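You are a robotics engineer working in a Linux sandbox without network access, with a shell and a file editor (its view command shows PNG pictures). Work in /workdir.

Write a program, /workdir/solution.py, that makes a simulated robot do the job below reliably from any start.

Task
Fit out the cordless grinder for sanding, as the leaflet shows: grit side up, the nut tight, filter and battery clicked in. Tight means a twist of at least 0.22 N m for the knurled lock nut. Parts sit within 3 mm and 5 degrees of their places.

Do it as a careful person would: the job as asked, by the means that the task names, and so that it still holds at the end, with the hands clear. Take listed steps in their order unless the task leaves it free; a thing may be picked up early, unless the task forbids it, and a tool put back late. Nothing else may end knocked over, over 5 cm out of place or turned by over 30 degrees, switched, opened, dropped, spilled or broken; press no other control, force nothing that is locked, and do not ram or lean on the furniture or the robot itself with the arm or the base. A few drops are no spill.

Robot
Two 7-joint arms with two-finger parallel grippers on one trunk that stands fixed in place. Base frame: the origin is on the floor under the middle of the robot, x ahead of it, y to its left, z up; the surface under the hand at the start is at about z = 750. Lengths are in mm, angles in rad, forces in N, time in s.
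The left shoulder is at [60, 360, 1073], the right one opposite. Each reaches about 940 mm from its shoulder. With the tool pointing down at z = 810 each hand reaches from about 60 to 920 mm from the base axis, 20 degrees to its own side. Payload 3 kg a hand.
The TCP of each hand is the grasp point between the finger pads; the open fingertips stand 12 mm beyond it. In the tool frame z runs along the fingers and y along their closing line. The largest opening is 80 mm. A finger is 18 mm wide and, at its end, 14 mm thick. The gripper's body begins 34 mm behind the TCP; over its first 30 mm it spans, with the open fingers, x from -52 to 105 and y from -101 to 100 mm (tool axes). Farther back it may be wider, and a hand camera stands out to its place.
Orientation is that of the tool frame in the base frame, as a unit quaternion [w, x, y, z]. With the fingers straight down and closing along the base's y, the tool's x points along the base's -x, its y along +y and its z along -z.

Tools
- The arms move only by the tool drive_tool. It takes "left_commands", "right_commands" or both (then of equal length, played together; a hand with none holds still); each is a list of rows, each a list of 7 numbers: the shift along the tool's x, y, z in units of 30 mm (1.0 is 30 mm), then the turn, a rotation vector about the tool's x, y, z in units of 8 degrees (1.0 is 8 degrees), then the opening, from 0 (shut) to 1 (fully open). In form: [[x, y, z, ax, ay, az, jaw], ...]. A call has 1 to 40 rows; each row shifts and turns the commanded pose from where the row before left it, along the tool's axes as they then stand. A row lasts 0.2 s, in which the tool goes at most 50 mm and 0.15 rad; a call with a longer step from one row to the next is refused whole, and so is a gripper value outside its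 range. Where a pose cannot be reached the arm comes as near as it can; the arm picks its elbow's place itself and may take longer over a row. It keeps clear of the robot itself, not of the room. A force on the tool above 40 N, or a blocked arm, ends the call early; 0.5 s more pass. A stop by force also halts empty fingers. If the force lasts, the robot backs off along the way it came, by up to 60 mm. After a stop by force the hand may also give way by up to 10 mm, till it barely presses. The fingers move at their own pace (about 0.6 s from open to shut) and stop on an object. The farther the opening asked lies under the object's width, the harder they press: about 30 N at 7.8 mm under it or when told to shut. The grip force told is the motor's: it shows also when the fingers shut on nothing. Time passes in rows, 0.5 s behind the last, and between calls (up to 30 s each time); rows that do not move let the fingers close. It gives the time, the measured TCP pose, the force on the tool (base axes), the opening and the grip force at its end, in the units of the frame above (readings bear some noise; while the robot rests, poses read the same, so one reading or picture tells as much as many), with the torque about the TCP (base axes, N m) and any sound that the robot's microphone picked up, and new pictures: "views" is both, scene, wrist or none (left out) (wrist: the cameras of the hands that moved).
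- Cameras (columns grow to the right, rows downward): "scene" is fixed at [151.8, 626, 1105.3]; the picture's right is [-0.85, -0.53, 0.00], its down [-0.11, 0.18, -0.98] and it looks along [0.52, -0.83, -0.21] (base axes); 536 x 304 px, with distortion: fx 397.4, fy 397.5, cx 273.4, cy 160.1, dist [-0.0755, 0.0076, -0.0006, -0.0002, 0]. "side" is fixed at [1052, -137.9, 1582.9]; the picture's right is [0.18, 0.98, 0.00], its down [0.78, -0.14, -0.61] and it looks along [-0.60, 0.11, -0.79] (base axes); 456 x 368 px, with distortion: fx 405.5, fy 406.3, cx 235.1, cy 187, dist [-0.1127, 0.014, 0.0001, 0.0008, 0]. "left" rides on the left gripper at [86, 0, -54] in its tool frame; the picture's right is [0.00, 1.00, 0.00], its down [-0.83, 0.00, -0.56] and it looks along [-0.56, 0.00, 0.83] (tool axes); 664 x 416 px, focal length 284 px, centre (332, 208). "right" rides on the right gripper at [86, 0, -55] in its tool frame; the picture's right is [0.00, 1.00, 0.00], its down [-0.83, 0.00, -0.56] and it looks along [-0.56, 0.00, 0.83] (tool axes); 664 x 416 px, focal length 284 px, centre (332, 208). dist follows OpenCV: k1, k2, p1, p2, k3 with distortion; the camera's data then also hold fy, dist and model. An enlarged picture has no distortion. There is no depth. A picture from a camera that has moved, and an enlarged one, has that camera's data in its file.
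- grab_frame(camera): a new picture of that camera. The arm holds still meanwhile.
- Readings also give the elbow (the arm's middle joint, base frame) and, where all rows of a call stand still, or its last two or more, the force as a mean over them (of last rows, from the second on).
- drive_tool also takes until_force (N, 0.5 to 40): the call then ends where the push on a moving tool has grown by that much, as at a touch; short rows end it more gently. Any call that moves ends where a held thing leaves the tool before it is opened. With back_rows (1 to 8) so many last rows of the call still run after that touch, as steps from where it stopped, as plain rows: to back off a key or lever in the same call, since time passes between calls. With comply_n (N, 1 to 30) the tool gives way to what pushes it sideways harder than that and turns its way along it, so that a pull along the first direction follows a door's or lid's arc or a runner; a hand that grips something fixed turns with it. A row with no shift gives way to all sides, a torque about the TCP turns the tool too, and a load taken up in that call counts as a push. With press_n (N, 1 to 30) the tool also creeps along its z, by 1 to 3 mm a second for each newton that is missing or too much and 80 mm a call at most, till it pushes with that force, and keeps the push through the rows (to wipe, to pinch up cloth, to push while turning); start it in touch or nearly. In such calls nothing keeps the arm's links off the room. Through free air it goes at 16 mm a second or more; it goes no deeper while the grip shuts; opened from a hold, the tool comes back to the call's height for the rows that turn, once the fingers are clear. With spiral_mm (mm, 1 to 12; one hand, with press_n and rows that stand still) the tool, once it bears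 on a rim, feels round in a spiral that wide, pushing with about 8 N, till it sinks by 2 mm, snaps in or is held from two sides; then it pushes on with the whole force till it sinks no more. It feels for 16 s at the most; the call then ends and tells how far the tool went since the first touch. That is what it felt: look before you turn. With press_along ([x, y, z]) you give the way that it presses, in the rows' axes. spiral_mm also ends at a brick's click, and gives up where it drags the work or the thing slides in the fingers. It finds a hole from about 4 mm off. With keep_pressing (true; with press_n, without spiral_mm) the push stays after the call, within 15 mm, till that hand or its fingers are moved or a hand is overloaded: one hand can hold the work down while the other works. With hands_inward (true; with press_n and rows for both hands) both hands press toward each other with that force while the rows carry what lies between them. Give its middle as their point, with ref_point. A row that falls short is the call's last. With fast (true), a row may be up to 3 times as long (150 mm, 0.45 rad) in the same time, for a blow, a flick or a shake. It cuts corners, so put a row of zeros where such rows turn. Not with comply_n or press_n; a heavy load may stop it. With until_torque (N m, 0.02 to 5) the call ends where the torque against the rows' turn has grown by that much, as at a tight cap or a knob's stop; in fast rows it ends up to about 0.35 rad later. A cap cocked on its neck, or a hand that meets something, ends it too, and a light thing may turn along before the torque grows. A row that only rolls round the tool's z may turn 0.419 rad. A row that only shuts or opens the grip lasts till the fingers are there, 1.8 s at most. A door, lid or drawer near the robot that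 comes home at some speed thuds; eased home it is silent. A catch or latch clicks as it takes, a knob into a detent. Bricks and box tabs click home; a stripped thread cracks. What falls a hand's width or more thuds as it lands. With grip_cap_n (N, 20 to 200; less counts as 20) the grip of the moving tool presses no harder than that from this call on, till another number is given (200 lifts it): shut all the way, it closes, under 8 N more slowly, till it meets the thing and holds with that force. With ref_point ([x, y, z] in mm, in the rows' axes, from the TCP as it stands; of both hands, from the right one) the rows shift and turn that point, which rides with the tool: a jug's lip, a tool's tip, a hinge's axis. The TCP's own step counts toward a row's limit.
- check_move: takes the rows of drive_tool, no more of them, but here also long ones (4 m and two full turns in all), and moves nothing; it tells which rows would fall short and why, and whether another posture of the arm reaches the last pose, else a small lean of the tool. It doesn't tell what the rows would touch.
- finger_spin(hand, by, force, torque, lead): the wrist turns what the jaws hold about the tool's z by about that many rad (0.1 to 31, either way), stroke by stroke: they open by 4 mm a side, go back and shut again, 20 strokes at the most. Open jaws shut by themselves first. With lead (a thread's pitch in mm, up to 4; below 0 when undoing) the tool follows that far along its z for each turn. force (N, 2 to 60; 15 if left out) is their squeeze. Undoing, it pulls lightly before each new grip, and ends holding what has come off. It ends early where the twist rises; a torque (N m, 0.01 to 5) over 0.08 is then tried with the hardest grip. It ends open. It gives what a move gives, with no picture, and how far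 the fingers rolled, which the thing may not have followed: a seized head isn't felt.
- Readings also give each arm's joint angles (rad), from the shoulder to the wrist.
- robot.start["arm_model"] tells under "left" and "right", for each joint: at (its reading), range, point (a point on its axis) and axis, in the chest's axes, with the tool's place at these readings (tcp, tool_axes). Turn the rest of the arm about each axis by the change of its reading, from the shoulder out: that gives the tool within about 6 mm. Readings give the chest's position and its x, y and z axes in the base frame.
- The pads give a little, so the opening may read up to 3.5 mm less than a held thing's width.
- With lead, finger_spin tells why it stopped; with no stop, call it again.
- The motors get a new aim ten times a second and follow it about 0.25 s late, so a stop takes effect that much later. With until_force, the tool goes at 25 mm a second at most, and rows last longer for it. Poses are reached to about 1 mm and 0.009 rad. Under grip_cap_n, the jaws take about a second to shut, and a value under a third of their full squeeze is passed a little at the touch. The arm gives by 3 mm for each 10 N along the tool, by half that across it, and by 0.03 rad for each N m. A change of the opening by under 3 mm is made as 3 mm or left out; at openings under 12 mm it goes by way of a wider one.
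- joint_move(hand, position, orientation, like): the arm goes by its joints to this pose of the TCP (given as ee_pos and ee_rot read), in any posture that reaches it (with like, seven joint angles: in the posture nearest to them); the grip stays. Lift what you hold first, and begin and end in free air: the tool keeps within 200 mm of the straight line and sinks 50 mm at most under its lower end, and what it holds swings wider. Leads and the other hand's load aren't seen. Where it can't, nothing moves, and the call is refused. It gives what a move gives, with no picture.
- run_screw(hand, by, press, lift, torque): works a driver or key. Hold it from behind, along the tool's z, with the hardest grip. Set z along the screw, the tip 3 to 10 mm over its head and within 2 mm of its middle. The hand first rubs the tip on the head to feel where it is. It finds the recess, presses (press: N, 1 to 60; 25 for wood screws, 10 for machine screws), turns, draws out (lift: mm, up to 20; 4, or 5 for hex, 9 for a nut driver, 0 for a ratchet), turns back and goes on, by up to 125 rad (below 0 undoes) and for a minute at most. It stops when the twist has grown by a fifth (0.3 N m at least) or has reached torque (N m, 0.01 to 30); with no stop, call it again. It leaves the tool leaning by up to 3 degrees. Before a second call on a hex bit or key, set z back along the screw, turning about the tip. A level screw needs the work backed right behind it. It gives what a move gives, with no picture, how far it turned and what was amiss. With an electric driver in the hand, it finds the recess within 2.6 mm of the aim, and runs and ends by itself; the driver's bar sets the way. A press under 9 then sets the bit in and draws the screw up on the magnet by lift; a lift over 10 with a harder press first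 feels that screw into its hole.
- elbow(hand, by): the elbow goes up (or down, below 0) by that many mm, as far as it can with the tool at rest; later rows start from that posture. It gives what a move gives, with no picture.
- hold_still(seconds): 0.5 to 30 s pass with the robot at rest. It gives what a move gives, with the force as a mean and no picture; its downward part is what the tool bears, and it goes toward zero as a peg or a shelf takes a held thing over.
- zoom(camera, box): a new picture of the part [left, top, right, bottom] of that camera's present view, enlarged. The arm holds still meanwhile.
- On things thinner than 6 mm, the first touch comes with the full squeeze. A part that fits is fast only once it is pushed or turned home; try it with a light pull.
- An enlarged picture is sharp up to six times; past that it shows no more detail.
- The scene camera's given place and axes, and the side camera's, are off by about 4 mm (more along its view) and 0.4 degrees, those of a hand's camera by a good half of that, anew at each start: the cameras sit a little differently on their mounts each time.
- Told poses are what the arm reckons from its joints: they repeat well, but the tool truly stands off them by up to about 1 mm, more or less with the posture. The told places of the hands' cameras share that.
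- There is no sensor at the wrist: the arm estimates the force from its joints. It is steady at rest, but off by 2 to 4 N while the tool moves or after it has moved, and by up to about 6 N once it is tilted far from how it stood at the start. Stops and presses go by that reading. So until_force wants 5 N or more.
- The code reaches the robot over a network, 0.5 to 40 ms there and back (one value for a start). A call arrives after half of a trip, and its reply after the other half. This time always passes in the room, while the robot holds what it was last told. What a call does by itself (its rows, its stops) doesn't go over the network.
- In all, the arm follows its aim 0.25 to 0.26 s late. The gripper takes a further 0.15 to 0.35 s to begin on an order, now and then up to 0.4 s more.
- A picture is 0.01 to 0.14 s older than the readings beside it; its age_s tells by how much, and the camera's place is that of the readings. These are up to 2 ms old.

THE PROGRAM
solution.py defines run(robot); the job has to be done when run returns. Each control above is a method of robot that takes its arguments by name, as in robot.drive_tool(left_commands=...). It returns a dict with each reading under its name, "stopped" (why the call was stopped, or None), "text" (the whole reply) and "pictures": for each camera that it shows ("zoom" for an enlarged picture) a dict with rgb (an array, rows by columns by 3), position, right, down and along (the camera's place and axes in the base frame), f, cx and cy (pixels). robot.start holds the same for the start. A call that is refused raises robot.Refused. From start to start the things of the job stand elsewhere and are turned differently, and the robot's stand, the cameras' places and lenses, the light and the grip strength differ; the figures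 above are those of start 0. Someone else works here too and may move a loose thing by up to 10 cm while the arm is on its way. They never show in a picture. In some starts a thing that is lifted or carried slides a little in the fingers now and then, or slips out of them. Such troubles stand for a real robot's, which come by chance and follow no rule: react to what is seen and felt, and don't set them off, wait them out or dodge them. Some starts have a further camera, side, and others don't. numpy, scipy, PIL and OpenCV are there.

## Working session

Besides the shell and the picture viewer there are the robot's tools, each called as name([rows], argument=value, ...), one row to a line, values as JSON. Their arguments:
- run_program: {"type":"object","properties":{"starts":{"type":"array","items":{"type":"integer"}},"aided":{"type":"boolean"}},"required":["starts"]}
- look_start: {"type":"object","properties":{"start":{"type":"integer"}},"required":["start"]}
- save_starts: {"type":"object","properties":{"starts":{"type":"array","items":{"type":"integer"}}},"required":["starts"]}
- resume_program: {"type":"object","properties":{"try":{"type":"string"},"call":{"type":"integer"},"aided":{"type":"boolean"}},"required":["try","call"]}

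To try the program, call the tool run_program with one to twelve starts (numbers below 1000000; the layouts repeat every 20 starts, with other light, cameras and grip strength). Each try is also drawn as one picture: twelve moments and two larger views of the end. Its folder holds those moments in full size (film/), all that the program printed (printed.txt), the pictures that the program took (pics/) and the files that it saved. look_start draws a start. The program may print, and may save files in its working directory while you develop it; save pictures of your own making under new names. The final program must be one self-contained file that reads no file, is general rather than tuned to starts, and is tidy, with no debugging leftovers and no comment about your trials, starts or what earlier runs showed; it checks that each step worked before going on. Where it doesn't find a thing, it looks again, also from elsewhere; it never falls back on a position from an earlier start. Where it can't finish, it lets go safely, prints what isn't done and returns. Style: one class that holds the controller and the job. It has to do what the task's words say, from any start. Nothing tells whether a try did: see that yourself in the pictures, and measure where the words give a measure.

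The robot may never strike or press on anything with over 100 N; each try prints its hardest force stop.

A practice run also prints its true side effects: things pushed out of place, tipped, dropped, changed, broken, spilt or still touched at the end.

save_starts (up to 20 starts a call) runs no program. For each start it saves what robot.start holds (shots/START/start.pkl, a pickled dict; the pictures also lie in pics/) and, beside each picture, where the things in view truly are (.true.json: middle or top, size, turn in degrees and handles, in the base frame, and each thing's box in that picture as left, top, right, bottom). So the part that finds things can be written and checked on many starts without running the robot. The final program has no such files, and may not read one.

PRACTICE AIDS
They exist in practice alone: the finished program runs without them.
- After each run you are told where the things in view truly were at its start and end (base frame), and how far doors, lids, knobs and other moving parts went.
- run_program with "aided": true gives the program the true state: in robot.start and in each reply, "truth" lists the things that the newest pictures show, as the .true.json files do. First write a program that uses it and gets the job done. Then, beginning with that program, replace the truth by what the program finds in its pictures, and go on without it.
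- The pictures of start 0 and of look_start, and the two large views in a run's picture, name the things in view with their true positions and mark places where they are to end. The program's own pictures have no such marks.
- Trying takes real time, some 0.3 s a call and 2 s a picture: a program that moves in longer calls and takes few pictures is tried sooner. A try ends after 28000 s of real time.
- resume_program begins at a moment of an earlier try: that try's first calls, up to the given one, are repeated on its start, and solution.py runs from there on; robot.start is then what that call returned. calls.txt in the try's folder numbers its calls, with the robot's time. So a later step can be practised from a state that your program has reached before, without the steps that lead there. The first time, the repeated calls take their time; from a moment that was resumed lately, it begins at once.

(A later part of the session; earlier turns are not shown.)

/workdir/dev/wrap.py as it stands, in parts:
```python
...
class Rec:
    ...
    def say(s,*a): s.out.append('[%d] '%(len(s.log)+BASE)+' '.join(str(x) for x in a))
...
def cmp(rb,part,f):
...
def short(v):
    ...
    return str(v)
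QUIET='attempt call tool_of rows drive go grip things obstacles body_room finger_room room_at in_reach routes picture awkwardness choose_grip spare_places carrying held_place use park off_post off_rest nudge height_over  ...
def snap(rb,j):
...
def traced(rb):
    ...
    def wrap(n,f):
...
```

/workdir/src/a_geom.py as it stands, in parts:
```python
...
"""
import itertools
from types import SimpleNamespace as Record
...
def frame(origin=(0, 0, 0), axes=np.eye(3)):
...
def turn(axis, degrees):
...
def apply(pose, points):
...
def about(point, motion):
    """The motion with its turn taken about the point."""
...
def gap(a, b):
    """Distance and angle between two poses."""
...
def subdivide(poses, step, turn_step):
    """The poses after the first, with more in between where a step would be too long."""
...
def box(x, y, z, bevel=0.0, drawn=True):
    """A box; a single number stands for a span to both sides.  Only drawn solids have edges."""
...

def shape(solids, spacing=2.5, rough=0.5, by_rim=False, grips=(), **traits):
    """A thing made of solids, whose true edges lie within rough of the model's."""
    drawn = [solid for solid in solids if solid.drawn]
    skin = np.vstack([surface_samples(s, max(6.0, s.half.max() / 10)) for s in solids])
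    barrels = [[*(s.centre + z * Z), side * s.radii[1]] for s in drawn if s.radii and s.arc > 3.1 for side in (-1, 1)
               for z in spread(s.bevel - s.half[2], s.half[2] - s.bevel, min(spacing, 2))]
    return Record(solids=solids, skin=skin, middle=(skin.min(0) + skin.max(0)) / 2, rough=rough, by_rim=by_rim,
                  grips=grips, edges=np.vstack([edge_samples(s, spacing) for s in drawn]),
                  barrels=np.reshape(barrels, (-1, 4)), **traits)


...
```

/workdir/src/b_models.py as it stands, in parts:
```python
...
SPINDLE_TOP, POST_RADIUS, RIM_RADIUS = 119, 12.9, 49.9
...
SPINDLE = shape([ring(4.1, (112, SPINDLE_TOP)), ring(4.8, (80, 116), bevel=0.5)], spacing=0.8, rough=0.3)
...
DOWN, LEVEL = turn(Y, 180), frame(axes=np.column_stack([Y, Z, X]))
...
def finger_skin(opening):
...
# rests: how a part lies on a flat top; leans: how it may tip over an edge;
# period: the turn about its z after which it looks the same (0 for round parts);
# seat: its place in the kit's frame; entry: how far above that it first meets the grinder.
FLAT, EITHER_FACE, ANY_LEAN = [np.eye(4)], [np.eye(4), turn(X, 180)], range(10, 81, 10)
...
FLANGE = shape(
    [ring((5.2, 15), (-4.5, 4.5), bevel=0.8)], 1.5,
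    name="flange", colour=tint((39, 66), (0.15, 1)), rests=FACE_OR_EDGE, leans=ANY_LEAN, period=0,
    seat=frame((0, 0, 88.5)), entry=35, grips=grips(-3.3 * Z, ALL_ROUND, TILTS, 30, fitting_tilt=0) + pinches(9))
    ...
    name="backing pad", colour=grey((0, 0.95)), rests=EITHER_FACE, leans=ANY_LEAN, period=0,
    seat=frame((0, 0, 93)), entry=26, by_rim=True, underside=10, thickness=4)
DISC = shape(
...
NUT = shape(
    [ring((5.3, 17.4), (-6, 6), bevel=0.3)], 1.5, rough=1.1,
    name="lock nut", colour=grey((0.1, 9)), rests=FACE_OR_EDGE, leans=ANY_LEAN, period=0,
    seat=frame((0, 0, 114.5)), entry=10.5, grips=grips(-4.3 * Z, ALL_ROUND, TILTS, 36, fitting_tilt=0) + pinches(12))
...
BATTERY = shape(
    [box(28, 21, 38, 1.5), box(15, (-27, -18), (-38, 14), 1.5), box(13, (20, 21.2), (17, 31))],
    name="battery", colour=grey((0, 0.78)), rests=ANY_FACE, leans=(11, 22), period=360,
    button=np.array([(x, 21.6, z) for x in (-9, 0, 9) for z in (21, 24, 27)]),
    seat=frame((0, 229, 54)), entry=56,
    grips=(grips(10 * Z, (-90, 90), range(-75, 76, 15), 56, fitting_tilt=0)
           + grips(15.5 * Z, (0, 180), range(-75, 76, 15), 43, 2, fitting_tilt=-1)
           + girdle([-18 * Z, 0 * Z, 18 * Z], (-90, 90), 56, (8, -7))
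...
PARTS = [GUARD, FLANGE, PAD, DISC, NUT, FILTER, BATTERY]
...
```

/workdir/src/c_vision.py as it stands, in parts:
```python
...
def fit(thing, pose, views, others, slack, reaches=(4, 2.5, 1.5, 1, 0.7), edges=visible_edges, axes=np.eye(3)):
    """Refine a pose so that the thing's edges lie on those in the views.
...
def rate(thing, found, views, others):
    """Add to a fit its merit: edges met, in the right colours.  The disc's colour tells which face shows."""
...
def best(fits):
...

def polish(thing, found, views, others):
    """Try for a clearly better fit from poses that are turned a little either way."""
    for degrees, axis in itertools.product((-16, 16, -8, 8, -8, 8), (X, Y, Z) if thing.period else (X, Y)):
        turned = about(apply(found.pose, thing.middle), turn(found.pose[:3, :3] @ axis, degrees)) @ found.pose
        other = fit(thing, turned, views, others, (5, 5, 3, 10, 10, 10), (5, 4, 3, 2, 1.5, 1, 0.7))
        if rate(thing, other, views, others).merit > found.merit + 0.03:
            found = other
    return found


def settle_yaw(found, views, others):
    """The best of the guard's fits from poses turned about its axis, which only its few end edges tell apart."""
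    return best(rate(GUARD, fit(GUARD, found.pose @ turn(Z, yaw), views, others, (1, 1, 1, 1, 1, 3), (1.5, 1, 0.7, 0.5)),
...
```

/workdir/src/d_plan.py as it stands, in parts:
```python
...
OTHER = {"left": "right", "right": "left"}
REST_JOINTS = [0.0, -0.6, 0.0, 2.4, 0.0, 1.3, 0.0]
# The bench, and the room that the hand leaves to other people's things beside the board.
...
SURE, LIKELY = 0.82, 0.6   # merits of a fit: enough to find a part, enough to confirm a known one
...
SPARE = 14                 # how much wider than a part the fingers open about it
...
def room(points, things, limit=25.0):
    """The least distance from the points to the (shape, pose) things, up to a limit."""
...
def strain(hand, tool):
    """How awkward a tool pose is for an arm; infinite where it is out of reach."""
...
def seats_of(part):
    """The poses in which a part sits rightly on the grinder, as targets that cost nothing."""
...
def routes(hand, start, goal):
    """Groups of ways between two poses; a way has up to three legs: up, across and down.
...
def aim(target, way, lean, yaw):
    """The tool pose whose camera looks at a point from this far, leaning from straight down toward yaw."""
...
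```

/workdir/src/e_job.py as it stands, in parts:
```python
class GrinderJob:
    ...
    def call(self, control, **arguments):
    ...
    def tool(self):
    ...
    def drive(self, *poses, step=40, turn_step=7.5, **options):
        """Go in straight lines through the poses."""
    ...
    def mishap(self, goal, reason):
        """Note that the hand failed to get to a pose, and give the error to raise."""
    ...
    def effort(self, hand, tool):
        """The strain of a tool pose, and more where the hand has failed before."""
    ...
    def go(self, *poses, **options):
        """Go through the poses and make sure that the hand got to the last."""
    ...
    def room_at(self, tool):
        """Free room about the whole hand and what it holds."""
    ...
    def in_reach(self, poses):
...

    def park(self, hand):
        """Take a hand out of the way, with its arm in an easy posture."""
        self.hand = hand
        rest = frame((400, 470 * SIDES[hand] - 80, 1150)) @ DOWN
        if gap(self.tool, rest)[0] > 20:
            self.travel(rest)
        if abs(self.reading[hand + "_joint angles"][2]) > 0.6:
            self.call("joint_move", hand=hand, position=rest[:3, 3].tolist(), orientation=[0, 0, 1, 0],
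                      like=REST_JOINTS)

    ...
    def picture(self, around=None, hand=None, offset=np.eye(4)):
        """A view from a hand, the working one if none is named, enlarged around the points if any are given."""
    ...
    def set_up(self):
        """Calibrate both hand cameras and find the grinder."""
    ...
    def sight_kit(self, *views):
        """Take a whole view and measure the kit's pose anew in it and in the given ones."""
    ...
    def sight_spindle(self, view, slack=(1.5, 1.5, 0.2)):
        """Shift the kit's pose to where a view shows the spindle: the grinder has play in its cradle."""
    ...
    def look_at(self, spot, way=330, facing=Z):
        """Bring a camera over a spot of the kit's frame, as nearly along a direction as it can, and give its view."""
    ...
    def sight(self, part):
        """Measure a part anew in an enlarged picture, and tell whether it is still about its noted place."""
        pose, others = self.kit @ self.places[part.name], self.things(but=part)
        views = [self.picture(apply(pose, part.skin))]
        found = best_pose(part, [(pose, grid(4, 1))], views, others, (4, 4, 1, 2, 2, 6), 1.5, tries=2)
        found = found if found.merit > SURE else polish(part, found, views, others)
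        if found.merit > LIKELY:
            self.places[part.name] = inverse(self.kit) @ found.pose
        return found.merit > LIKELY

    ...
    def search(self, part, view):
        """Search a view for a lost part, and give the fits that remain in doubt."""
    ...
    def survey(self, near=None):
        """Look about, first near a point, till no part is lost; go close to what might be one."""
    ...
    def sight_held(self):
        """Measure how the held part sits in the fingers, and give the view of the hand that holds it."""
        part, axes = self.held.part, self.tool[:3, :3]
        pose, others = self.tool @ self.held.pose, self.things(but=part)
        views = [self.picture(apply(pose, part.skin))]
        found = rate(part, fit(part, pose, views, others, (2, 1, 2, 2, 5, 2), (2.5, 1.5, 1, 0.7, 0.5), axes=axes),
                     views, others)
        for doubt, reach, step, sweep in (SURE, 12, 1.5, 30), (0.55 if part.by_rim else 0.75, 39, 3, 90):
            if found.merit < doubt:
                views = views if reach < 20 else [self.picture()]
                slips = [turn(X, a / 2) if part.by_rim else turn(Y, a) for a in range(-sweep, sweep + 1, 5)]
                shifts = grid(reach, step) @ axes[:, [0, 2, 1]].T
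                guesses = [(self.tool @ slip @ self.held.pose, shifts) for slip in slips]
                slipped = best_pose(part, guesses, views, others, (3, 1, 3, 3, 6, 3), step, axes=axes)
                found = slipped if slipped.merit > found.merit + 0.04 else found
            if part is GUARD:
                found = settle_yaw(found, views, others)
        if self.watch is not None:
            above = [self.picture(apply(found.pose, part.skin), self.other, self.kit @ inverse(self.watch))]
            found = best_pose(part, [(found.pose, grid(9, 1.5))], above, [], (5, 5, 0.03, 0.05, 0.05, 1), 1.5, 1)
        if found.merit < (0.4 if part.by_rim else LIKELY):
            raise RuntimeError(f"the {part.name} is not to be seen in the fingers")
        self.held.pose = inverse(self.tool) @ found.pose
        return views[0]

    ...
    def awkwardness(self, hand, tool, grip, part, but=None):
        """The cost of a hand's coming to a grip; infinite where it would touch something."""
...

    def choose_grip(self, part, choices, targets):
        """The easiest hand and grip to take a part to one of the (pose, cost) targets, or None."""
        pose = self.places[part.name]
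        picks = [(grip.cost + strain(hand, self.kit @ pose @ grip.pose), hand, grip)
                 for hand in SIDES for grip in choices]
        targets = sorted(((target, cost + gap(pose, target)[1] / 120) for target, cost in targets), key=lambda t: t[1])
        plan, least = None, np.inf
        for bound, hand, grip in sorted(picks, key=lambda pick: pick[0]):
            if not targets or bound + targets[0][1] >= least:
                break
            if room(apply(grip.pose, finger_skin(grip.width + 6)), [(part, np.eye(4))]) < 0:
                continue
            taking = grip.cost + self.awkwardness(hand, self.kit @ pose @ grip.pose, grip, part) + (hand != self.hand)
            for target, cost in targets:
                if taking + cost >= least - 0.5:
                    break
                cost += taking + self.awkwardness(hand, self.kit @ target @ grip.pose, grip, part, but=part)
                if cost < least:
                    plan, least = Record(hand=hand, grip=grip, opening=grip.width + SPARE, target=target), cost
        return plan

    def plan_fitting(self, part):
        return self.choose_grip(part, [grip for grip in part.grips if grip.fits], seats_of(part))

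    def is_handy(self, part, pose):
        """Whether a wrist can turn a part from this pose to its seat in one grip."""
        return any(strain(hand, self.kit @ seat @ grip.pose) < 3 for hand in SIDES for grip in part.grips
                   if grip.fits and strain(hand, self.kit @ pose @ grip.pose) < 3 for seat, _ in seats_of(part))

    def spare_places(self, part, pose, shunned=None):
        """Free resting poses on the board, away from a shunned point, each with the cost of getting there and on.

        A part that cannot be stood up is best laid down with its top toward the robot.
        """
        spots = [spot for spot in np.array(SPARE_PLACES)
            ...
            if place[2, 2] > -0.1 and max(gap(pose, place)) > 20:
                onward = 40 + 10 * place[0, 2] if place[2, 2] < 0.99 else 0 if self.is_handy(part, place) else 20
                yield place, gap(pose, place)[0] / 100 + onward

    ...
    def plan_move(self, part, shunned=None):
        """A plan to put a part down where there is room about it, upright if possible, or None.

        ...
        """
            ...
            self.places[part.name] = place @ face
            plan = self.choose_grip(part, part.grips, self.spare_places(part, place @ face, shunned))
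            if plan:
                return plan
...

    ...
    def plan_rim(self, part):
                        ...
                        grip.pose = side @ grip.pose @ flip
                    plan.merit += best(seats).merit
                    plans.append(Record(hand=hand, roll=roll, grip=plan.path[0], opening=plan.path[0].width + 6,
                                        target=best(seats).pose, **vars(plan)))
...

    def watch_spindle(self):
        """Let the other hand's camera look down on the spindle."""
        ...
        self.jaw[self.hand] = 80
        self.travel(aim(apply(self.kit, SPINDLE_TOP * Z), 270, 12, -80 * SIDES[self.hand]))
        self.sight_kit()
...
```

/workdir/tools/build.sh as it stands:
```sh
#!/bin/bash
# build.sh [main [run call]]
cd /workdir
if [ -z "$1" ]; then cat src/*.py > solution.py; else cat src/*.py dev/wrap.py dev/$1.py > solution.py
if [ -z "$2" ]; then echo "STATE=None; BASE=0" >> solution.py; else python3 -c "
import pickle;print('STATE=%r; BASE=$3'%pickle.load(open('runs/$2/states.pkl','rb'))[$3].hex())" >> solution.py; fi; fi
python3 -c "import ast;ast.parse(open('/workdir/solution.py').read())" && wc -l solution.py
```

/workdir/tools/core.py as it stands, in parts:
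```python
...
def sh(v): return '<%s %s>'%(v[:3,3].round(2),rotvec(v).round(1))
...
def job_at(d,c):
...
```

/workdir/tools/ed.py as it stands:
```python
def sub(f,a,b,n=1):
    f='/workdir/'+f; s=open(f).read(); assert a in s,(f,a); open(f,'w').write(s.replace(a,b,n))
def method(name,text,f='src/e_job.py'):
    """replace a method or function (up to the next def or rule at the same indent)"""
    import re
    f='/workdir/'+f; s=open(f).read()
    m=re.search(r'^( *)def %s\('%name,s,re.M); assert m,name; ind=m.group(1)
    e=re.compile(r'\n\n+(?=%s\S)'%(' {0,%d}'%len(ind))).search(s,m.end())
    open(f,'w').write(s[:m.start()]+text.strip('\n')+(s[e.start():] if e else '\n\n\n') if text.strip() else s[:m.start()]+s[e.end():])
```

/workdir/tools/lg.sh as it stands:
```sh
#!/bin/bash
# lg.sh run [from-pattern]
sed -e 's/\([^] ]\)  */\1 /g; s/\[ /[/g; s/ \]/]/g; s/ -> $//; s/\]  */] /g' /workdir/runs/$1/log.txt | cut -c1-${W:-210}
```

```bash
cd /workdir && W=175 tools/lg.sh 038_start42 | sed -n '/install battery/,$p' | grep -v "travel\|approach\|CHECK\|plan_fitting\|take bat" | head -100
```

```text
[308] install battery !! the battery could not be fitted
[308] is_fitted battery -> False
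[308] click_in battery !! the battery has shifted too far in the fingers
[308] fetch battery -> <[0. 229. 54.] [0. 0. 0.]> (103s)
[308] make_room battery -> (34s)
[308] move_aside battery -> True (34s)
[308] plan_move battery None -> {hand=left grip={pose=<[0. -4.3 -18.] [-69.3 -69.3 -69.3]> width=56 fits=False cost=8} opening=70 target=<[30. 325. 21.2] [-69.3 -69.3 69.3]>}
[313] sight_kit -> moved [2.15 0.2 -0.87] kit <[606.1 -29.5 768.2] [-0. -0. 0.1]> s0.82 n351
[314] sight battery -> True <[41.9 432.4 11.8] [-93.6 -41. 51.8]> m0.82 n206
[316] * left [56.7 434.3 62.2] F [-0.5 1.6 0.] o 69.5 
[317] * left {'until_force': 9} [56.5 424.3 18.] F [-1.3 0.3 0.3] o 69.5 
[318] * left [56.6 424.5 18.1] F [-0.6 0.6 0.5] o 56.1 
[319] * left {'until_force': 15} [56.2 423.4 42.9] F [-1.3 1.2 -3.] o 56.1 
[319] sight_held -> in hand <[17.3 0.1 3.6] [69.3 69.4 69.2]> at <[41.6 431.6 37.3] [-93.3 -41.2 51.5]> m0.91
[320] set_down <[30. 325. 21.2] [-69.3 -69.3 69.3]> -> (13s)
[322] sight_held -> in hand <[17. -0.2 3.8] [69.8 69.4 69.4]> at <[29.9 326. 61.6] [-69.4 -68.8 69.7]> m0.90
[323] line_up <[30. 325. 21.2] [-69.3 -69.3 69.3]> 8
[324] * left {'until_force': 15} [47.6 324.9 32.6] F [-0.8 1.3 -2.6] o 56.1 
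[324] sight_held -> in hand <[17.3 -0.1 3.4] [69.3 69.5 69.1]> at <[30.3 324.9 29.1] [-69.3 -69.5 68.8]> m0.92
[325] sight_kit view -> moved [-0.5 -0.36 0.12] kit <[605.3 -29.9 767.9] [0. -0. 0.1]> s0.96 n218
[327] * left {'until_force': 7} [47.1 324.5 24.8] F [-1.4 0.7 1.2] o 56.1 
[327] release
[327] back_off
[328] * left [47.2 324.9 23.8] F [-1.3 0.3 1.5] o 69.9 
[329] make_room battery -> (41s)
[329] move_aside battery -> True (41s)
[329] plan_move battery None -> {hand=left grip={pose=<[0. -6.3 23.8] [-90.7 -90.7 -52.4]> width=56 cost=6.00 fits=False} opening=70 target=<[28.6 322.5 38.] [0. 0. 150.]>}
[331] * left [-16.3 323.9 67.] F [-0.3 0.5 1.] o 80.0 
[331] sight_kit -> moved [0.37 0.27 -0.45] kit <[605.8 -29.6 767.9] [-0.1 -0. 0.1]> s0.92 n280
[332] sight battery -> True <[29.9 324.5 21.] [-69.1 -69.6 69.3]> m0.84 n121
[334] * left [-16.7 323.8 67.1] F [-1.6 0.5 1.] o 69.9 
[335] * left {'until_force': 9} [6.2 324.5 27.1] F [-0.8 0.5 1.8] o 69.9 
[336] * left [6.2 324.5 27.6] F [-0.7 0.3 1.7] o 56.1 
[337] * left {'until_force': 15} [6.6 324.3 52.] F [-0.7 0.8 -3.3] o 56.1 
[337] sight_held -> in hand <[-17.6 -0.3 17.6] [90.9 91.4 52.5]> at <[30.6 324.1 45.6] [-68.9 -69. 68.9]> m0.85
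[338] set_down <[28.6 322.5 38.] [0. 0. 150.]> -> (22s)
[341] sight_held -> in hand <[-16.7 -0.2 19.8] [93.5 94.4 49.6]> at <[27.6 320.6 78.2] [1.1 5.4 149.4]> m0.96
[342] line_up <[28.6 322.5 38.] [0. 0. 150.]> 8 -> (5s)
[343] * left {'until_force': 15} [31.7 328.2 70.9] F [-1.4 0.4 -3.4] o 56.1 
[343] sight_held -> in hand <[-16.6 -0.4 20.1] [93.5 94.4 49.5]> at <[28.4 321.8 45.8] [-0. 0.5 149.9]> m0.95
[344] sight_kit view -> moved [-0.21 -0.2 0.55] kit <[604.6 -29.7 768.1] [0. 0. -0.1]> s0.93 n524
[346] * left {'until_force': 7} [31.8 328.5 63.4] F [-2.7 1. 2.3] o 56.1 
[346] release -> (5s)
[346] back_off -> (5s)
[347] * left [31.6 328.4 63.4] F [-1.2 1.2 -0.3] o 70.1 
[350] * left [49.6 361.1 106.5] F [-1.1 1.1 -1.1] o 80.0 
[352] sight_kit -> moved [-0. -0.32 -0.25] kit <[605.5 -30.2 768.] [-0. -0. 0.1]> s0.87 n145
[353] sight battery -> True <[30.3 326. 37.9] [0.2 0.6 150.1]> m0.62 n185
[356] sight_kit -> moved [-0.12 0.01 -0.02] kit <[605.4 -30.2 768.] [-0. 0. 0.1]> s0.87 n148
[357] sight battery -> True <[30.1 325.8 37.8] [0. -0.1 150.1]> m0.63 n185
[359] * left [31. 326.7 105.] F [-0.9 1.5 -0.9] o 69.9 
[360] * left {'until_force': 9} [30.3 325.9 59.9] F [-1. 0.5 0.7] o 69.9 
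[361] * left [30.2 325.8 59.9] F [-1.4 0.7 0.8] o 56.1 
[362] * left {'until_force': 15} [29.3 326.6 84.9] F [0.3 0.7 -3.5] o 56.1 
[362] sight_held -> in hand <[-0.2 0. 22.] [126.8 127.5 -0.1]> at <[29.4 326.6 62.9] [-0. 0.4 149.9]> m0.46
[364] lower battery <[0. 229. 54.] [0. 0. 0.]> 12 !! the battery has shifted too far in the fingers
[366] sight_held -> in hand <[22.3 0. -4.9] [99.3 100.1 42.3]> at <[0.7 250.6 167.5] [-45.9 -0.4 0.1]> m0.35
[368] sight_kit view -> moved [0.56 0.91 -0.03] kit <[605.8 -29.2 768.] [-0. -0. 0.]> s0.92 n320
[369] line_up <[0. 229. 54.] [0. 0. 0.]> 60 !! the battery has shifted too far in the fingers
[369] recover -> (35s)
[369] sight_held -> in hand <[13.3 -0.5 2.1] [93.6 93.9 49.4]> at <[-0.4 240.8 160.5] [-55.1 0.1 0.5]> m0.00
[371] let_go -> (33s)
[371] set_down <[-89.5 221.4 38.] [0. 0. -60.]> -> (30s)
[374] sight_held -> in hand <[0. 0. 21.9] [127.2 126.9 -0.4]> at <[-81.9 226.3 54.8] [50.4 -29.3 -55.3]> m0.62
[376] line_up <[-89.5 221.4 38.] [0. 0. -60.]> 8 -> (11s)
[377] * left {'until_force': 15} [-89.2 222.2 68.1] F [-0.2 1.7 -3.3] o 56.1 
[377] sight_held -> in hand <[-0.2 0.3 21.9] [126.7 126.8 0.1]> at <[-89.3 221.8 46.2] [-0.8 -0.1 -60.2]> m0.50
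[379] sight_kit view -> moved [0.04 -0.12 -0.09] kit <[606.1 -29.3 768.] [-0.1 -0. 0.1]> s0.93 n382
[381] * left {'until_force': 7} [-89.2 220.7 60.2] F [0.1 0.2 -0.3] o 56.1 
[381] release
[381] back_off
[382] * left [-89.3 221.2 59.1] F [-0.7 0.8 0.5] o 69.9 
[383] find battery -> (6s)
[383] survey [-89.13 220.52 38.33] -> (6s)
[383] look_at [-89.13 220.52 0.] -> view (5s)
[386] * left [-112.4 219.3 238.7] F [-0.4 -0.1 0.] o 80.0 
[386] sight_kit -> moved [-0.39 0.27 -0.29] kit <[605.3 -28.8 767.4] [0.1 -0. -0.]> s0.87 n693
[387] sight battery -> True <[-89.1 221. 38.] [-0. 0.1 -60.1]> m0.86 n168
[388] is_fitted battery -> False
[388] click_in battery !! the battery does not click in
[388] fetch battery -> <[0. 229. 54.] [0. 0. 0.]> (22s)
[390] sight_kit -> moved [0.57 -0.32 0.12] kit <[606.5 -29.1 768.] [-0.1 -0. 0.1]> s0.86 n274
[391] sight battery -> True <[-89.3 221. 37.8] [0.1 -0.1 -60.2]> m0.65 n185
[393] * left [-89. 221.3 105.5] F [0.3 -0.2 0.7] o 69.9 
[394] * left {'until_force': 9} [-89.8 221.3 59.9] F [-1.1 -0.3 0.7] o 69.9 
[395] * left [-89.9 221.5 59.8] F [-0.5 0.7 0.7] o 56.1 
[396] * left {'until_force': 15} [-90.1 220.8 84.9] F [-0.3 0.7 -2.5] o 56.1 
[396] sight_held -> in hand <[0.3 -0. 21.6] [127.4 126.7 0.2]> at <[-89.8 221. 63.3] [-0.2 0. -60.]> m0.33
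[398] lower battery <[0. 229. 54.] [0. 0. 0.]> 12 -> (34s)
[401] sight_held -> in hand <[0. 0.1 21.4] [127.3 126.6 0.2]> at <[0.4 228.9 141.9] [-0.2 -0.4 0.2]> m0.40
[403] sight_kit view -> moved [-0.2 -0.37 0.21] kit <[606. -29.2 767.8] [0. -0.1 0.]> s0.93 n427
[404] line_up <[0. 229. 54.] [0. 0. 0.]> 60 -> (7s)
[405] * left {'until_force': 15} [-0.3 229.7 135.5] F [-0.2 1.6 -1.1] o 56.1 
[405] sight_held -> in hand <[-0.3 0. 21.5] [127.4 126.5 0.]> at <[-0.5 229.6 114.] [0.2 0.5 0.2]> m0.50
[407] sight_kit view -> moved [-0.06 0.1 0.08] kit <[605.9 -29.3 768.3] [-0.1 -0.1 0.]> s0.96 n343
[410] * left {'until_force': 7} [-0.2 228.9 75.4] F [-1.3 1.3 -2.2] o 56.1 stopped in row 30 (left hand): TOUCH
[410] sight_held -> in hand <[0.2 -0.1 21.6] [-127.6 -126.9 0.5]> at <[-0.3 229.2 53.9] [0.5 -0.1 0.2]> m0.39
[413] * left {'until_force': 14} [0.2 228.7 75.3] F [-0.4 -0.2 -1.8] o 56.1 stopped in row 12 (left hand): TOUCH
[414] * left {'until_force': 22} [-0.1 228.6 74.6] F [-1. 0.5 -2.7] o 56.1 stopped in row 18 (left hand): TOUCH
[415] * left {'until_force': 28} [0.5 228.3 73.6] F [-0.8 1.8 -1.5] o 56.1 stopped in row 22 (left hand): TOUCH
```

View /workdir/runs/038_start42/film.png

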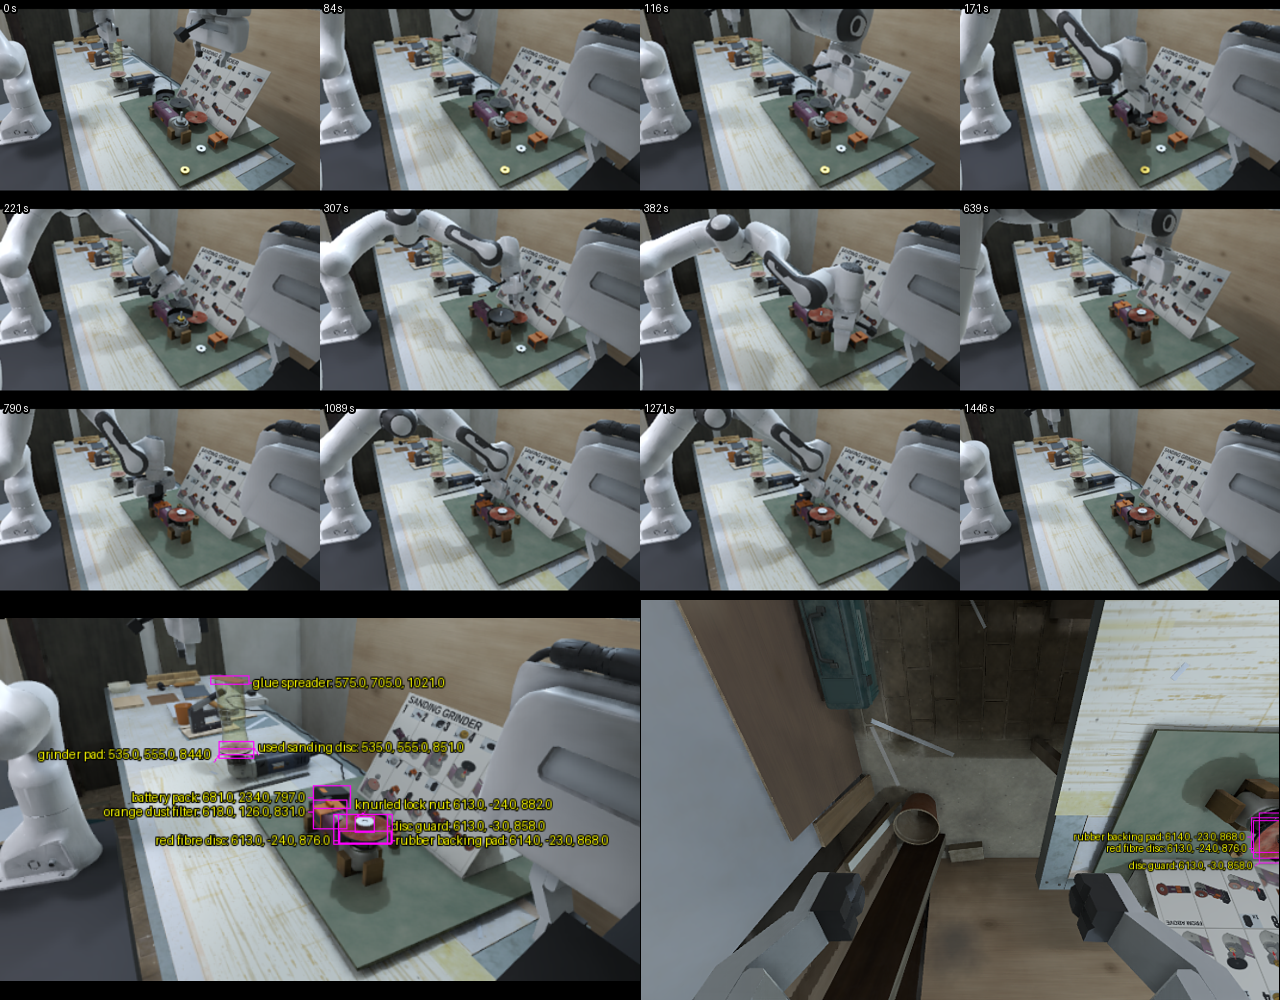

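```bash
cd /workdir && for d in runs/*_start2 runs/*_start22 runs/038_start42; do echo $d; grep -h "search battery\|examine battery\|sight battery" $d/log.txt 2>/dev/null | head -3 | sed 's/  */ /g' | cut -c1-190; done; W=175 tools/lg.sh 038_start42 | awk -F'[][]' '$2>=415 && $2<=520' | grep  "!!\|\* \|sight_held" | head -40; for s in 48 49 57 58; do tools/lg.sh 038_start$s | sed -n '/install battery/,$p' | grep -o " m0\.[0-9]*" | tr -d '\n'; echo; done
```

```text
runs/008_start2
runs/027_start2
[12] search battery view -> <[ 43.3 432.1 10.9] [ -57.7 83. -104.4]> (9s)
[40] sight battery <[ 43.3 432.1 10.9] [ -57.7 83. -104.4]> -> <[ 42.4 432.9 11.7] [ -56.9 82.9 -104. ]> m0.97 n210
[51] sight battery <[ 42.4 432.9 11.7] [ -56.9 82.9 -104. ]> -> <[ 42.8 431.5 12.2] [ -58.5 82.8 -105.3]> m0.97 n208
runs/028_start2
runs/029_start2
[412] sight battery <[ 42.8 431.5 12.2] [ -58.5 82.8 -105.3]> -> <[ 42.6 434.7 12.4] [ -57.5 83.1 -103.9]> m0.89 n250
[448] sight battery <[ 42.6 434.7 12.4] [ -57.5 83.1 -103.9]> -> <[ 42.6 434.3 12. ] [ -57.3 82.6 -104.9]> m0.97 n149
[452] sight battery <[ 42.6 434.3 12. ] [ -57.3 82.6 -104.9]> -> <[ 42.9 434.3 12.2] [ -57.6 82.9 -104.7]> m0.95 n149
runs/030_start2
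[410] sight battery <[ 42.8 431.5 12.2] [ -58.5 82.8 -105.3]> -> <[ 41.2 435.3 10.9] [ -57.3 82. -105.1]> m0.97 n170
[425] search battery view -> <[ 31.9 357.6 37.4] [ -0.7 1.1 -156.3]> (9s)
[429] sight battery <[ 31.9 357.6 37.4] [ -0.7 1.1 -156.3]> -> <[ 31.7 356.3 37.3] [ -0.7 1.7 -156.1]> m0.92 n206
runs/032_start22
[12] search battery view -> <[ 42.4 431.7 11.3] [ -57.1 83. -104. ]> (48s)
runs/038_start42
[16] search battery view -> <[ 42.9 432. 10.9] [-94.3 -39.9 51.9]> (98s)
[16] examine battery <[ 42.1 431.1 13.4] [-93.3 -46.2 43.8]> -> {part=battery place=<[ 42.9 432. 10.9] [-94.3 -39.9 51.9]> merit=0.83} (33s)
[314] sight battery -> True <[ 41.9 432.4 11.8] [-93.6 -41. 51.8]> m0.82 n206
[415] * left {'until_force': 28} [0.5 228.3 73.6] F [-0.8 1.8 -1.5] o 56.1 stopped in row 22 (left hand): TOUCH
[416] * left {'until_force': 34} [0.5 228.2 71.9] F [-0.7 1.3 0.5] o 56.1 stopped in row 28 (left hand): TOUCH
[416] recover !! the left hand fell short by 43 mm
[416] sight_held !! the battery is not to be seen in the fingers
[418] let_go !! the left hand fell short by 43 mm
[418] set_down <[60. 262.9 38.] [0. 0. 0.]> !! the battery has shifted too far in the fingers
[420] sight_held -> in hand <[4.2 -1. 22.6] [98. 97.3 43.1]> at <[57.7 267.8 76.7] [-49.3 -0.8 0.5]> m0.35
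[422] line_up <[60. 262.9 38.] [0. 0. 0.]> 8 !! the battery has shifted too far in the fingers
[422] set_down <[58.6 262.5 38.] [0. 0. 30.]> !! the battery has shifted too far in the fingers
[424] sight_held -> in hand <[-10.1 -1.1 32.8] [99.7 98.7 41.6]> at <[59.4 260.6 60.7] [2.4 0.4 30.1]> m0.60
[426] line_up <[58.6 262.5 38.] [0. 0. 30.]> 8 !! the battery has shifted too far in the fingers
[426] set_down <[57.5 261.4 38.] [0. 0. 60.]> !! the battery has shifted too far in the fingers
[428] sight_held -> in hand <[3. -1.2 22.8] [97.2 96.8 43.2]> at <[56.4 262.6 94.] [-2.8 -1.8 59.7]> m0.39
[430] line_up <[57.5 261.4 38.] [0. 0. 60.]> 8 !! the battery has shifted too far in the fingers
[431] * left {'until_force': 7} [73.7 254. 69.3] F [-0.9 0.2 -2.6] o 56.1 stopped in row 12 (left hand): TOUCH
[431] release !! the left hand fell short by 43 mm
[431] back_off !! the left hand fell short by 43 mm
[432] * left [73.7 254. 69.3] F [-1. 0.4 0.2] o 69.9 
[433] back_off !! the left hand fell short by 45 mm
[434] * left [75.1 254.7 71.5] F [1. 3. 0.3] o 79.4 
[437] * left [33.3 260.4 239.1] F [-0.4 0.4 -0.8] o 80.0 
[440] click_in battery !! no grip serves for fitting the battery
[440] fetch battery !! no grip serves for fitting the battery
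[445] * left [81. 252.5 78.4] F [-0.5 2.1 0.2] o 69.9 
[446] * left {'until_force': 9} [63.9 253.7 35.2] F [-0.7 1. 0.4] o 69.9 
[447] * left [64. 253.6 35.4] F [0.1 0.6 0.4] o 56.1 
[448] * left {'until_force': 15} [63.6 253.5 60.5] F [-1.1 0.9 -2.6] o 56.1 
[448] sight_held -> in hand <[0.2 -0.1 3.6] [-58.4 58.7 -75.3]> at <[62. 253.6 57.3] [59.3 -68.9 -77.5]> m0.95
[451] sight_held -> in hand <[0.2 -0.1 3.9] [-58.7 58.8 -75.5]> at <[89.9 279.7 67.1] [69.5 -68.9 -69.6]> m0.95
[453] * left {'until_force': 15} [91.1 279.1 39.1] F [-1. 1.5 -2.9] o 56.1 
[453] sight_held -> in hand <[-0.1 0.1 4.] [-58.6 58.8 -75.6]> at <[90.2 279.2 35.2] [69.1 -69.4 -69.]> m0.95
[456] * left {'until_force': 7} [91.2 280.4 30.7] F [-1.2 0.3 0.] o 56.1 
[457] * left [91. 280.3 29.6] F [-1.2 0.2 0.9] o 69.9 
[460] * left [121.3 279.9 74.5] F [-0.8 0.9 0.6] o 80.0 
[463] * left [121.2 279.8 74.6] F [-0.9 0.9 0.4] o 69.9 
[464] * left {'until_force': 9} [109.4 280.5 31.3] F [-1.3 1.5 0.4] o 69.9 
[465] * left [109.5 280.5 31.4] F [-0.6 1.7 0.4] o 56.1 
[466] * left {'until_force': 15} [109.5 279.7 55.9] F [-1.1 0.8 -2.9] o 56.1 
[466] sight_held -> in hand <[18.1 -0.2 9.8] [-57.2 58. -75.3]> at <[89.6 279.5 51.] [69.9 -69.8 -68.6]> m0.98
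[469] sight_held -> in hand <[18.1 0.1 9.6] [-57.1 58.2 -75.]> at <[59.9 260.3 66.6] [69.2 -69.7 -69.]> m0.99
 m0.98 m0.93 m0.98 m0.96 m0.94 m0.93 m0.95 m0.99 m0.99 m0.99 m0.99 m0.99 m0.89
 m0.97 m0.97 m0.97 m0.97 m0.98 m0.98
 m0.97 m0.99 m0.98 m0.98 m0.98 m0.98 m0.95 m0.98 m0.98 m0.94 m0.93 m0.96 m0.93 m0.95 m0.96
 m0.99 m0.97 m0.97 m0.97 m0.97 m0.97 m0.98
```

```bash
cd /workdir && python3 - <<'E'
exec(open('tools/ed.py').read())
J='src/e_job.py'; D='src/d_plan.py'; V='src/c_vision.py'; B='src/b_models.py'
# twins
sub('src/a_geom.py','by_rim=False, grips=(), **traits):','by_rim=False, grips=(), twins=(), **traits):')
sub('src/a_geom.py','grips=grips, edges=','grips=grips, twins=twins, edges=')
sub(B,'''    seat=frame((0, 229, 54)), entry=56,
''','''    seat=frame((0, 229, 54)), entry=56,
    twins=[turn(X, a) @ turn(Z, b) for a in (0, 180) for b in (0, 90, 180, 270) if a or b],
''')
sub(B,'''entry=26, by_rim=True, underside=10, thickness=4)''','''entry=26, by_rim=True, underside=10, thickness=4,
    twins=[about(12 * Z, turn(X, 180))])''')
sub(B,'''# period: the turn about its z after which it looks the same (0 for round parts);''','''# period: the turn about its z after which it looks the same (0 for round parts);
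# twins: turns after which it looks nearly the same;''')
method('polish','''
def polish(thing, found, views, others):
    """Try for a clearly better fit from the twins of a pose, and from poses that are turned a little either way."""
    turns = [about(thing.middle, turn(axis, degrees)) for degrees in (-16, 16, -8, 8, -8, 8)
             for axis in ((X, Y, Z) if thing.period else (X, Y))]
    for changes in [thing.twins, *([change] for change in turns), thing.twins]:
        tries = [fit(thing, found.pose @ change, views, others, (5, 5, 3, 10, 10, 10), (5, 4, 3, 2, 1.5, 1, 0.7))
                 for change in changes]
        other = best([found] + [rate(thing, other, views, others) for other in tries])
        found = other if other.merit > found.merit + 0.03 else found
    return found
''',V)
sub(J,'found = found if found.merit > SURE else polish(part, found, views, others)','found = found if found.merit > 0.9 else polish(part, found, views, others)')
sub(J,'''                guesses = [(self.tool @ slip @ self.held.pose, shifts) for slip in slips]
''','''                guesses = [(self.tool @ slip @ self.held.pose, shifts) for slip in slips]
                guesses += [(found.pose @ twin, shifts) for twin in part.twins if not part.by_rim]
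''')
# watching
sub(J,'''    def watch_spindle(self):''','''    def plan_watch(self, hand):
        """The easiest pose from which a hand's camera looks nearly straight down on the spindle."""
        options = []
        for lean, yaw in itertools.product((12, 18, 24), (80, 50, 20, -10)):
            pose = aim(apply(self.kit, SPINDLE_TOP * Z), 270, lean, -yaw * SIDES[hand])
            options.append(Record(pose=pose, merit=yaw / 20 - lean / 2 - self.effort(hand, pose)))
        return best(options)

    def watch_spindle(self):''')
sub(J,'self.travel(aim(apply(self.kit, SPINDLE_TOP * Z), 270, 12, -80 * SIDES[self.hand]))','self.travel(self.plan_watch(self.hand).pose)')
sub(J,'plan.merit += best(seats).merit\n','plan.merit += best(seats).merit + self.plan_watch(OTHER[hand]).merit\n')
# escape
method('travel','''
    def follow_route(self, goal):
        """Go to a pose by a way on which nothing is touched, if there is one; with a wide berth if possible."""
        ends = [(pose, self.room_at(pose) - 1) for pose in (self.tool, goal)]

        def is_free(route):
            way = subdivide(sum(route, [self.tool]), 15, 8)
            needs = [min(berth, *(free + gap(pose, end)[0] / 10 for end, free in ends)) for pose in way]
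            return (all(strain(self.hand, pose) < np.inf for pose in way[2:-2])
                    and all(self.room_at(pose) >= need for pose, need in zip(way, needs)))

        for berth in 15, 4:
            found = filter(None, (next(filter(is_free, group), None) for group in routes(self.hand, self.tool, goal)))
            for route in itertools.islice(found, 8):
                if self.in_reach(sum(route, [])):
                    for leg in route:
                        if max(gap(self.tool, leg[-1])) > 1:
                            self.go(*leg, step=25 if self.loaded else 40)
                    return True
        return False

    def unwind(self):
        """Raise the hand into free air, and from there bring the arm to rest by its joints."""
        least = min(self.room_at(self.tool), 5) - 1
        for shift in (0 * Z, -50 * self.tool[:3, 2], -60 * X):
            aside = frame(shift) @ self.tool
            way = [self.tool, aside, frame(max(REST[self.hand][2] - aside[2, 3], 0) * Z) @ aside]
            if all(self.room_at(pose) > least for pose in subdivide(way, 15, 8)):
                self.drive(*way[1:], step=25)
                break
        if self.tool[2, 3] > 1080:
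            self.call("joint_move", hand=self.hand, position=REST[self.hand], orientation=[0, 0, 1, 0],
                      like=REST_JOINTS)

    def travel(self, goal):
        """Go to a pose without touching anything; by way of the resting posture if the arm is in a tangle."""
        if self.room_at(goal) < -3 or strain(self.hand, goal) == np.inf:
            raise self.mishap(goal, f"the {self.hand} hand cannot go where it should")
        if not self.follow_route(goal):
            self.unwind()
            if not self.follow_route(goal):
                raise self.mishap(goal, f"no free way for the {self.hand} hand")
''')
method('park','''
    def park(self, hand):
        """Take a hand out of the way, with its arm in an easy posture."""
        self.hand = hand
        if np.linalg.norm(self.tool[:3, 3] - REST[hand]) > 20:
            self.travel(frame(REST[hand]) @ DOWN)
        if np.abs(self.reading[hand + "_joint angles"][2::2]).max() > 0.7:
            self.unwind()
''')
sub(D,'REST_JOINTS =','REST = {"left": [400, 390, 1150], "right": [400, -550, 1150]}\nREST_JOINTS =')
# lookahead
method('choose_grip','''
    def choose_grip(self, part, targets, fitting):
        """The easiest hand and grip to take a part to one of the (pose, cost) targets, or None."""
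        pose = self.places[part.name]
        picks = [(grip.cost + strain(hand, self.kit @ pose @ grip.pose), hand, grip)
                 for hand in SIDES for grip in part.grips if grip.fits or not fitting]
        targets = sorted(((target, cost + gap(pose, target)[1] / 120) for target, cost in targets), key=lambda t: t[1])
        leads_on = functools.cache(lambda index: fitting or self.leads_on(part, targets[index][0]))
        plan, least = None, np.inf
        for bound, hand, grip in sorted(picks, key=lambda pick: pick[0]):
            if not targets or bound + targets[0][1] >= least:
                break
            if room(apply(grip.pose, finger_skin(grip.width + 6)), [(part, np.eye(4))]) < 0:
                continue
            taking = grip.cost + self.awkwardness(hand, self.kit @ pose @ grip.pose, grip, part) + (hand != self.hand)
            for index, (target, cost) in enumerate(targets):
                if taking + cost >= least - 0.5:
                    break
                cost += taking + self.awkwardness(hand, self.kit @ target @ grip.pose, grip, part, but=part)
                cost += 25 if cost < least and not leads_on(index) else 0
                if cost < least:
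                    plan, least = Record(hand=hand, grip=grip, opening=grip.width + SPARE, target=target), cost
        return plan
''')
sub(J,'self.choose_grip(part, [grip for grip in part.grips if grip.fits], seats_of(part))','self.choose_grip(part, seats_of(part), fitting=True)')
sub(J,'self.choose_grip(part, part.grips, self.spare_places(part, place @ face, shunned))','self.choose_grip(part, self.spare_places(part, place @ face, shunned), fitting=False)')
method('is_handy','''
    def leads_on(self, part, pose):
        """Whether one grip would take a part from this pose to its seat or, if it lies on its side, stand it up."""
        upright = pose[2, 2] > 0.99
        return any(self.awkwardness(hand, self.kit @ pose @ grip.pose, grip, part, but=part) < 8
                   and (not upright or any(strain(hand, self.kit @ seat @ grip.pose) < 3 for seat, _ in seats_of(part)))
                   for grip in part.grips if (grip.fits if upright else grip.pose[2, 2] < -0.45 and grip.cost < 8)
                   for hand in SIDES)
''')
sub(J,'''                onward = 40 + 10 * place[0, 2] if place[2, 2] < 0.99 else 0 if self.is_handy(part, place) else 20
                yield place, gap(pose, place)[0] / 100 + onward''','''                yield place, gap(pose, place)[0] / 100 + (0 if place[2, 2] > 0.99 else 45 + 5 * place[0, 2])''')
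sub(J,'"""Free resting poses on the board, away from a shunned point, each with the cost of getting there and on.','"""Free resting poses on the board, away from a shunned point, each with its cost.')
sub('src/a_geom.py','import itertools','import functools\nimport itertools')
sub('dev/wrap.py',"is_handy mishap","leads_on plan_watch follow_route mishap")
E
cat > /tmp/t.py <<'E'
exec(open('/workdir/tools/core.py').read())
P={'left_ee_pos':[400,390,1150],'right_ee_pos':[400,-550,1150],'left_ee_rot':[0,0,1,0],'right_ee_rot':[0,0,1,0]}
j=job_at('runs/038_start44',202)
for k in (605,-180),(655,-130),(605,-30),(655,20):
    j.kit=frame((*k,768)); print(k,[(h,sh(j.plan_watch(h).pose),round(j.plan_watch(h).merit,1)) for h in SIDES])
j=job_at('runs/038_start42',440); j.reading.update(P)
for i in range(5):
    t=time.time(); pl=j.plan_fitting(BATTERY)
    if pl: print('fit'); break
    pl=j.plan_move(BATTERY); print(sh(j.places['battery']),pl.hand,pl.grip.cost,sh(pl.target),'%.0fs'%(time.time()-t)); j.places['battery']=pl.target
E
python3 /tmp/t.py; sed -i 's/^    o=/    o=/' tools/t_plan.py; (python3 tools/t_plan.py 0 1 2 3 4 5 6 7 8 9 > /tmp/a.txt 2>&1 &  python3 tools/t_plan.py 10 11 12 13 14 15 16 17 18 19 > /tmp/b.txt 2>&1; wait); cat /tmp/a.txt /tmp/b.txt | sed 's/ | uard fitl//; s/lter fitr | //'
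```

```text
(605, -180) [('left', '<[ 570.11 -186.15 1064.64] [  14.8 -169.4    1.3]>', np.float64(-17.8)), ('right', '<[ 605.4  -177.76 1068.13] [ 104.1 -124.    20.2]>', np.float64(-2.3))]
(655, -130) [('left', '<[ 655.4  -132.24 1068.13] [-104.1 -124.   -20.2]>', -inf), ('right', '<[ 655.4  -127.76 1068.13] [ 104.1 -124.    20.2]>', np.float64(-2.3))]
(605, -30) [('left', '<[ 605.4   -32.24 1068.13] [-104.1 -124.   -20.2]>', np.float64(-4.1)), ('right', '<[ 605.4   -27.76 1068.13] [ 104.1 -124.    20.2]>', np.float64(-2.2))]
(655, 20) [('left', '<[ 655.4    17.76 1068.13] [-104.1 -124.   -20.2]>', np.float64(-4.9)), ('right', '<[ 655.4    22.24 1068.13] [ 104.1 -124.    20.2]>', np.float64(-7.2))]
<[ 62.55 252.6   31.77] [ 60.2 -69.5 -77.1]> left 8 <[ 30. 325.  27.] [ 69.3 -69.3 -69.3]> 1s
<[ 30. 325.  27.] [ 69.3 -69.3 -69.3]> left 6.0 <[ 31.45 327.51  38.  ] [  0.   0. -30.]> 1s
fit
0 | ange mover c2 z1.0 |  pad riml | disc riml |  nut fitr | tery movel c6 z1.0
1 | ange fitr |  pad riml | disc riml |  nut mover c2 z1.0 | tery movel c8 z-0.0
2 | ange fitr |  pad riml | disc riml |  nut fitr | tery movel c4 z1.0
3 | ange fitl |  pad riml | disc riml |  nut fitr | tery fitl
4 | ange mover c2 z1.0 |  pad riml | disc riml |  nut NONE | tery movel c40 z1.0
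5 | ange fitr |  pad riml | disc riml |  nut mover c2 z1.0 | tery fitl
6 | ange mover c2 z1.0 |  pad riml | disc riml |  nut mover c2 z1.0 | tery movel c40 z0.0
7 | ange fitr |  pad riml | disc riml |  nut NONE | tery movel c4 z1.0
8 | ange fitr |  pad riml | disc riml |  nut mover c3 z1.0 | tery movel c8 z-0.0
9 | ange fitr |  pad riml | disc riml |  nut NONE | tery movel c3 z1.0
10 | ange fitr |  pad riml | disc riml |  nut fitr | tery movel c8 z-0.0
11 | ange fitr |  pad riml | disc riml |  nut fitr | tery movel c4 z1.0
12 | ange fitr |  pad riml | disc riml |  nut NONE | tery fitr
13 | ange fitl |  pad riml | disc riml |  nut mover c3 z1.0 | tery fitl
14 | ange fitr |  pad riml | disc riml |  nut NONE | tery fitr
15 | ange fitr |  pad riml | disc riml |  nut fitr | tery movel c6 z1.0
16 | ange fitr |  pad riml | disc riml |  nut mover c4 z1.0 | tery fitl
17 | ange fitr |  pad riml | disc riml |  nut mover c2 z1.0 | tery movel c8 z-0.0
18 | ange fitr |  pad riml | disc riml |  nut mover c3 z1.0 | tery movel c6 z1.0
19 | ange fitr |  pad riml | disc riml |  nut mover c2 z1.0 | tery movel c4 z1.0
```

```bash
cd /workdir && python3 - <<'E'
exec(open('tools/ed.py').read())
J='src/e_job.py'
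sub(J,'[2::2]).max() > 0.7','[2:5:2]).max() > 0.7')
sub(J,'if self.room_at(goal) < -3 or strain(self.hand, goal) == np.inf:\n            raise self.mishap(goal, f"the {self.hand} hand cannot go where it should")','if self.room_at(goal) < -3:\n            raise self.mishap(goal, f"there is no room for the {self.hand} hand")')
sub(J,'self.plan_watch(OTHER[hand]).merit\n','max(self.plan_watch(OTHER[hand]).merit, -20)\n')
method('watch_spindle','''
    def watch_spindle(self):
        """Let the other hand's camera look down on the spindle, if it can get there."""
        plan = self.plan_watch(self.other)
        if plan.merit > -np.inf:
            self.hand = self.other
            self.jaw[self.hand] = 80
            self.travel(plan.pose)
            self.sight_kit()
            self.sight_spindle(self.picture(apply(self.kit, SPINDLE.skin)))
            self.hand, self.watch = self.other, self.kit
''')
E
cat > dev/m_survey.py <<'E'
def main(rb):
    j=traced(rb); j.set_up(); j.survey()
    for p in PARTS:
        if p.name in j.places: rb.say('FOUND',cmp(rb,p,Record(pose=j.kit@j.places[p.name],merit=0)))
    keep=dict(j.places)
    for spot in (-40,420,0),(-150,-100,0):
        v=j.look_at(np.array(spot,float))
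        for p in NUT,FLANGE:
            if spot[1]>0 or p is FLANGE:
                j.places['x']=j.places.pop(p.name); j.lost[p.name]=np.array(spot,float)+(0,60,0)
                th=j.things; j.things=lambda but=None: th(but)+[(Record(solids=[box(25,25,25)]),j.kit@keep[p.name])]
                del j.places['x']; j.search(p,v); j.things=th
                if p.name in j.places: rb.say('PHANTOM',p.name,short(j.places[p.name]))
                j.places[p.name]=keep[p.name]; j.lost={}
E
tools/build.sh m_survey
```

```text
1963 solution.py
```

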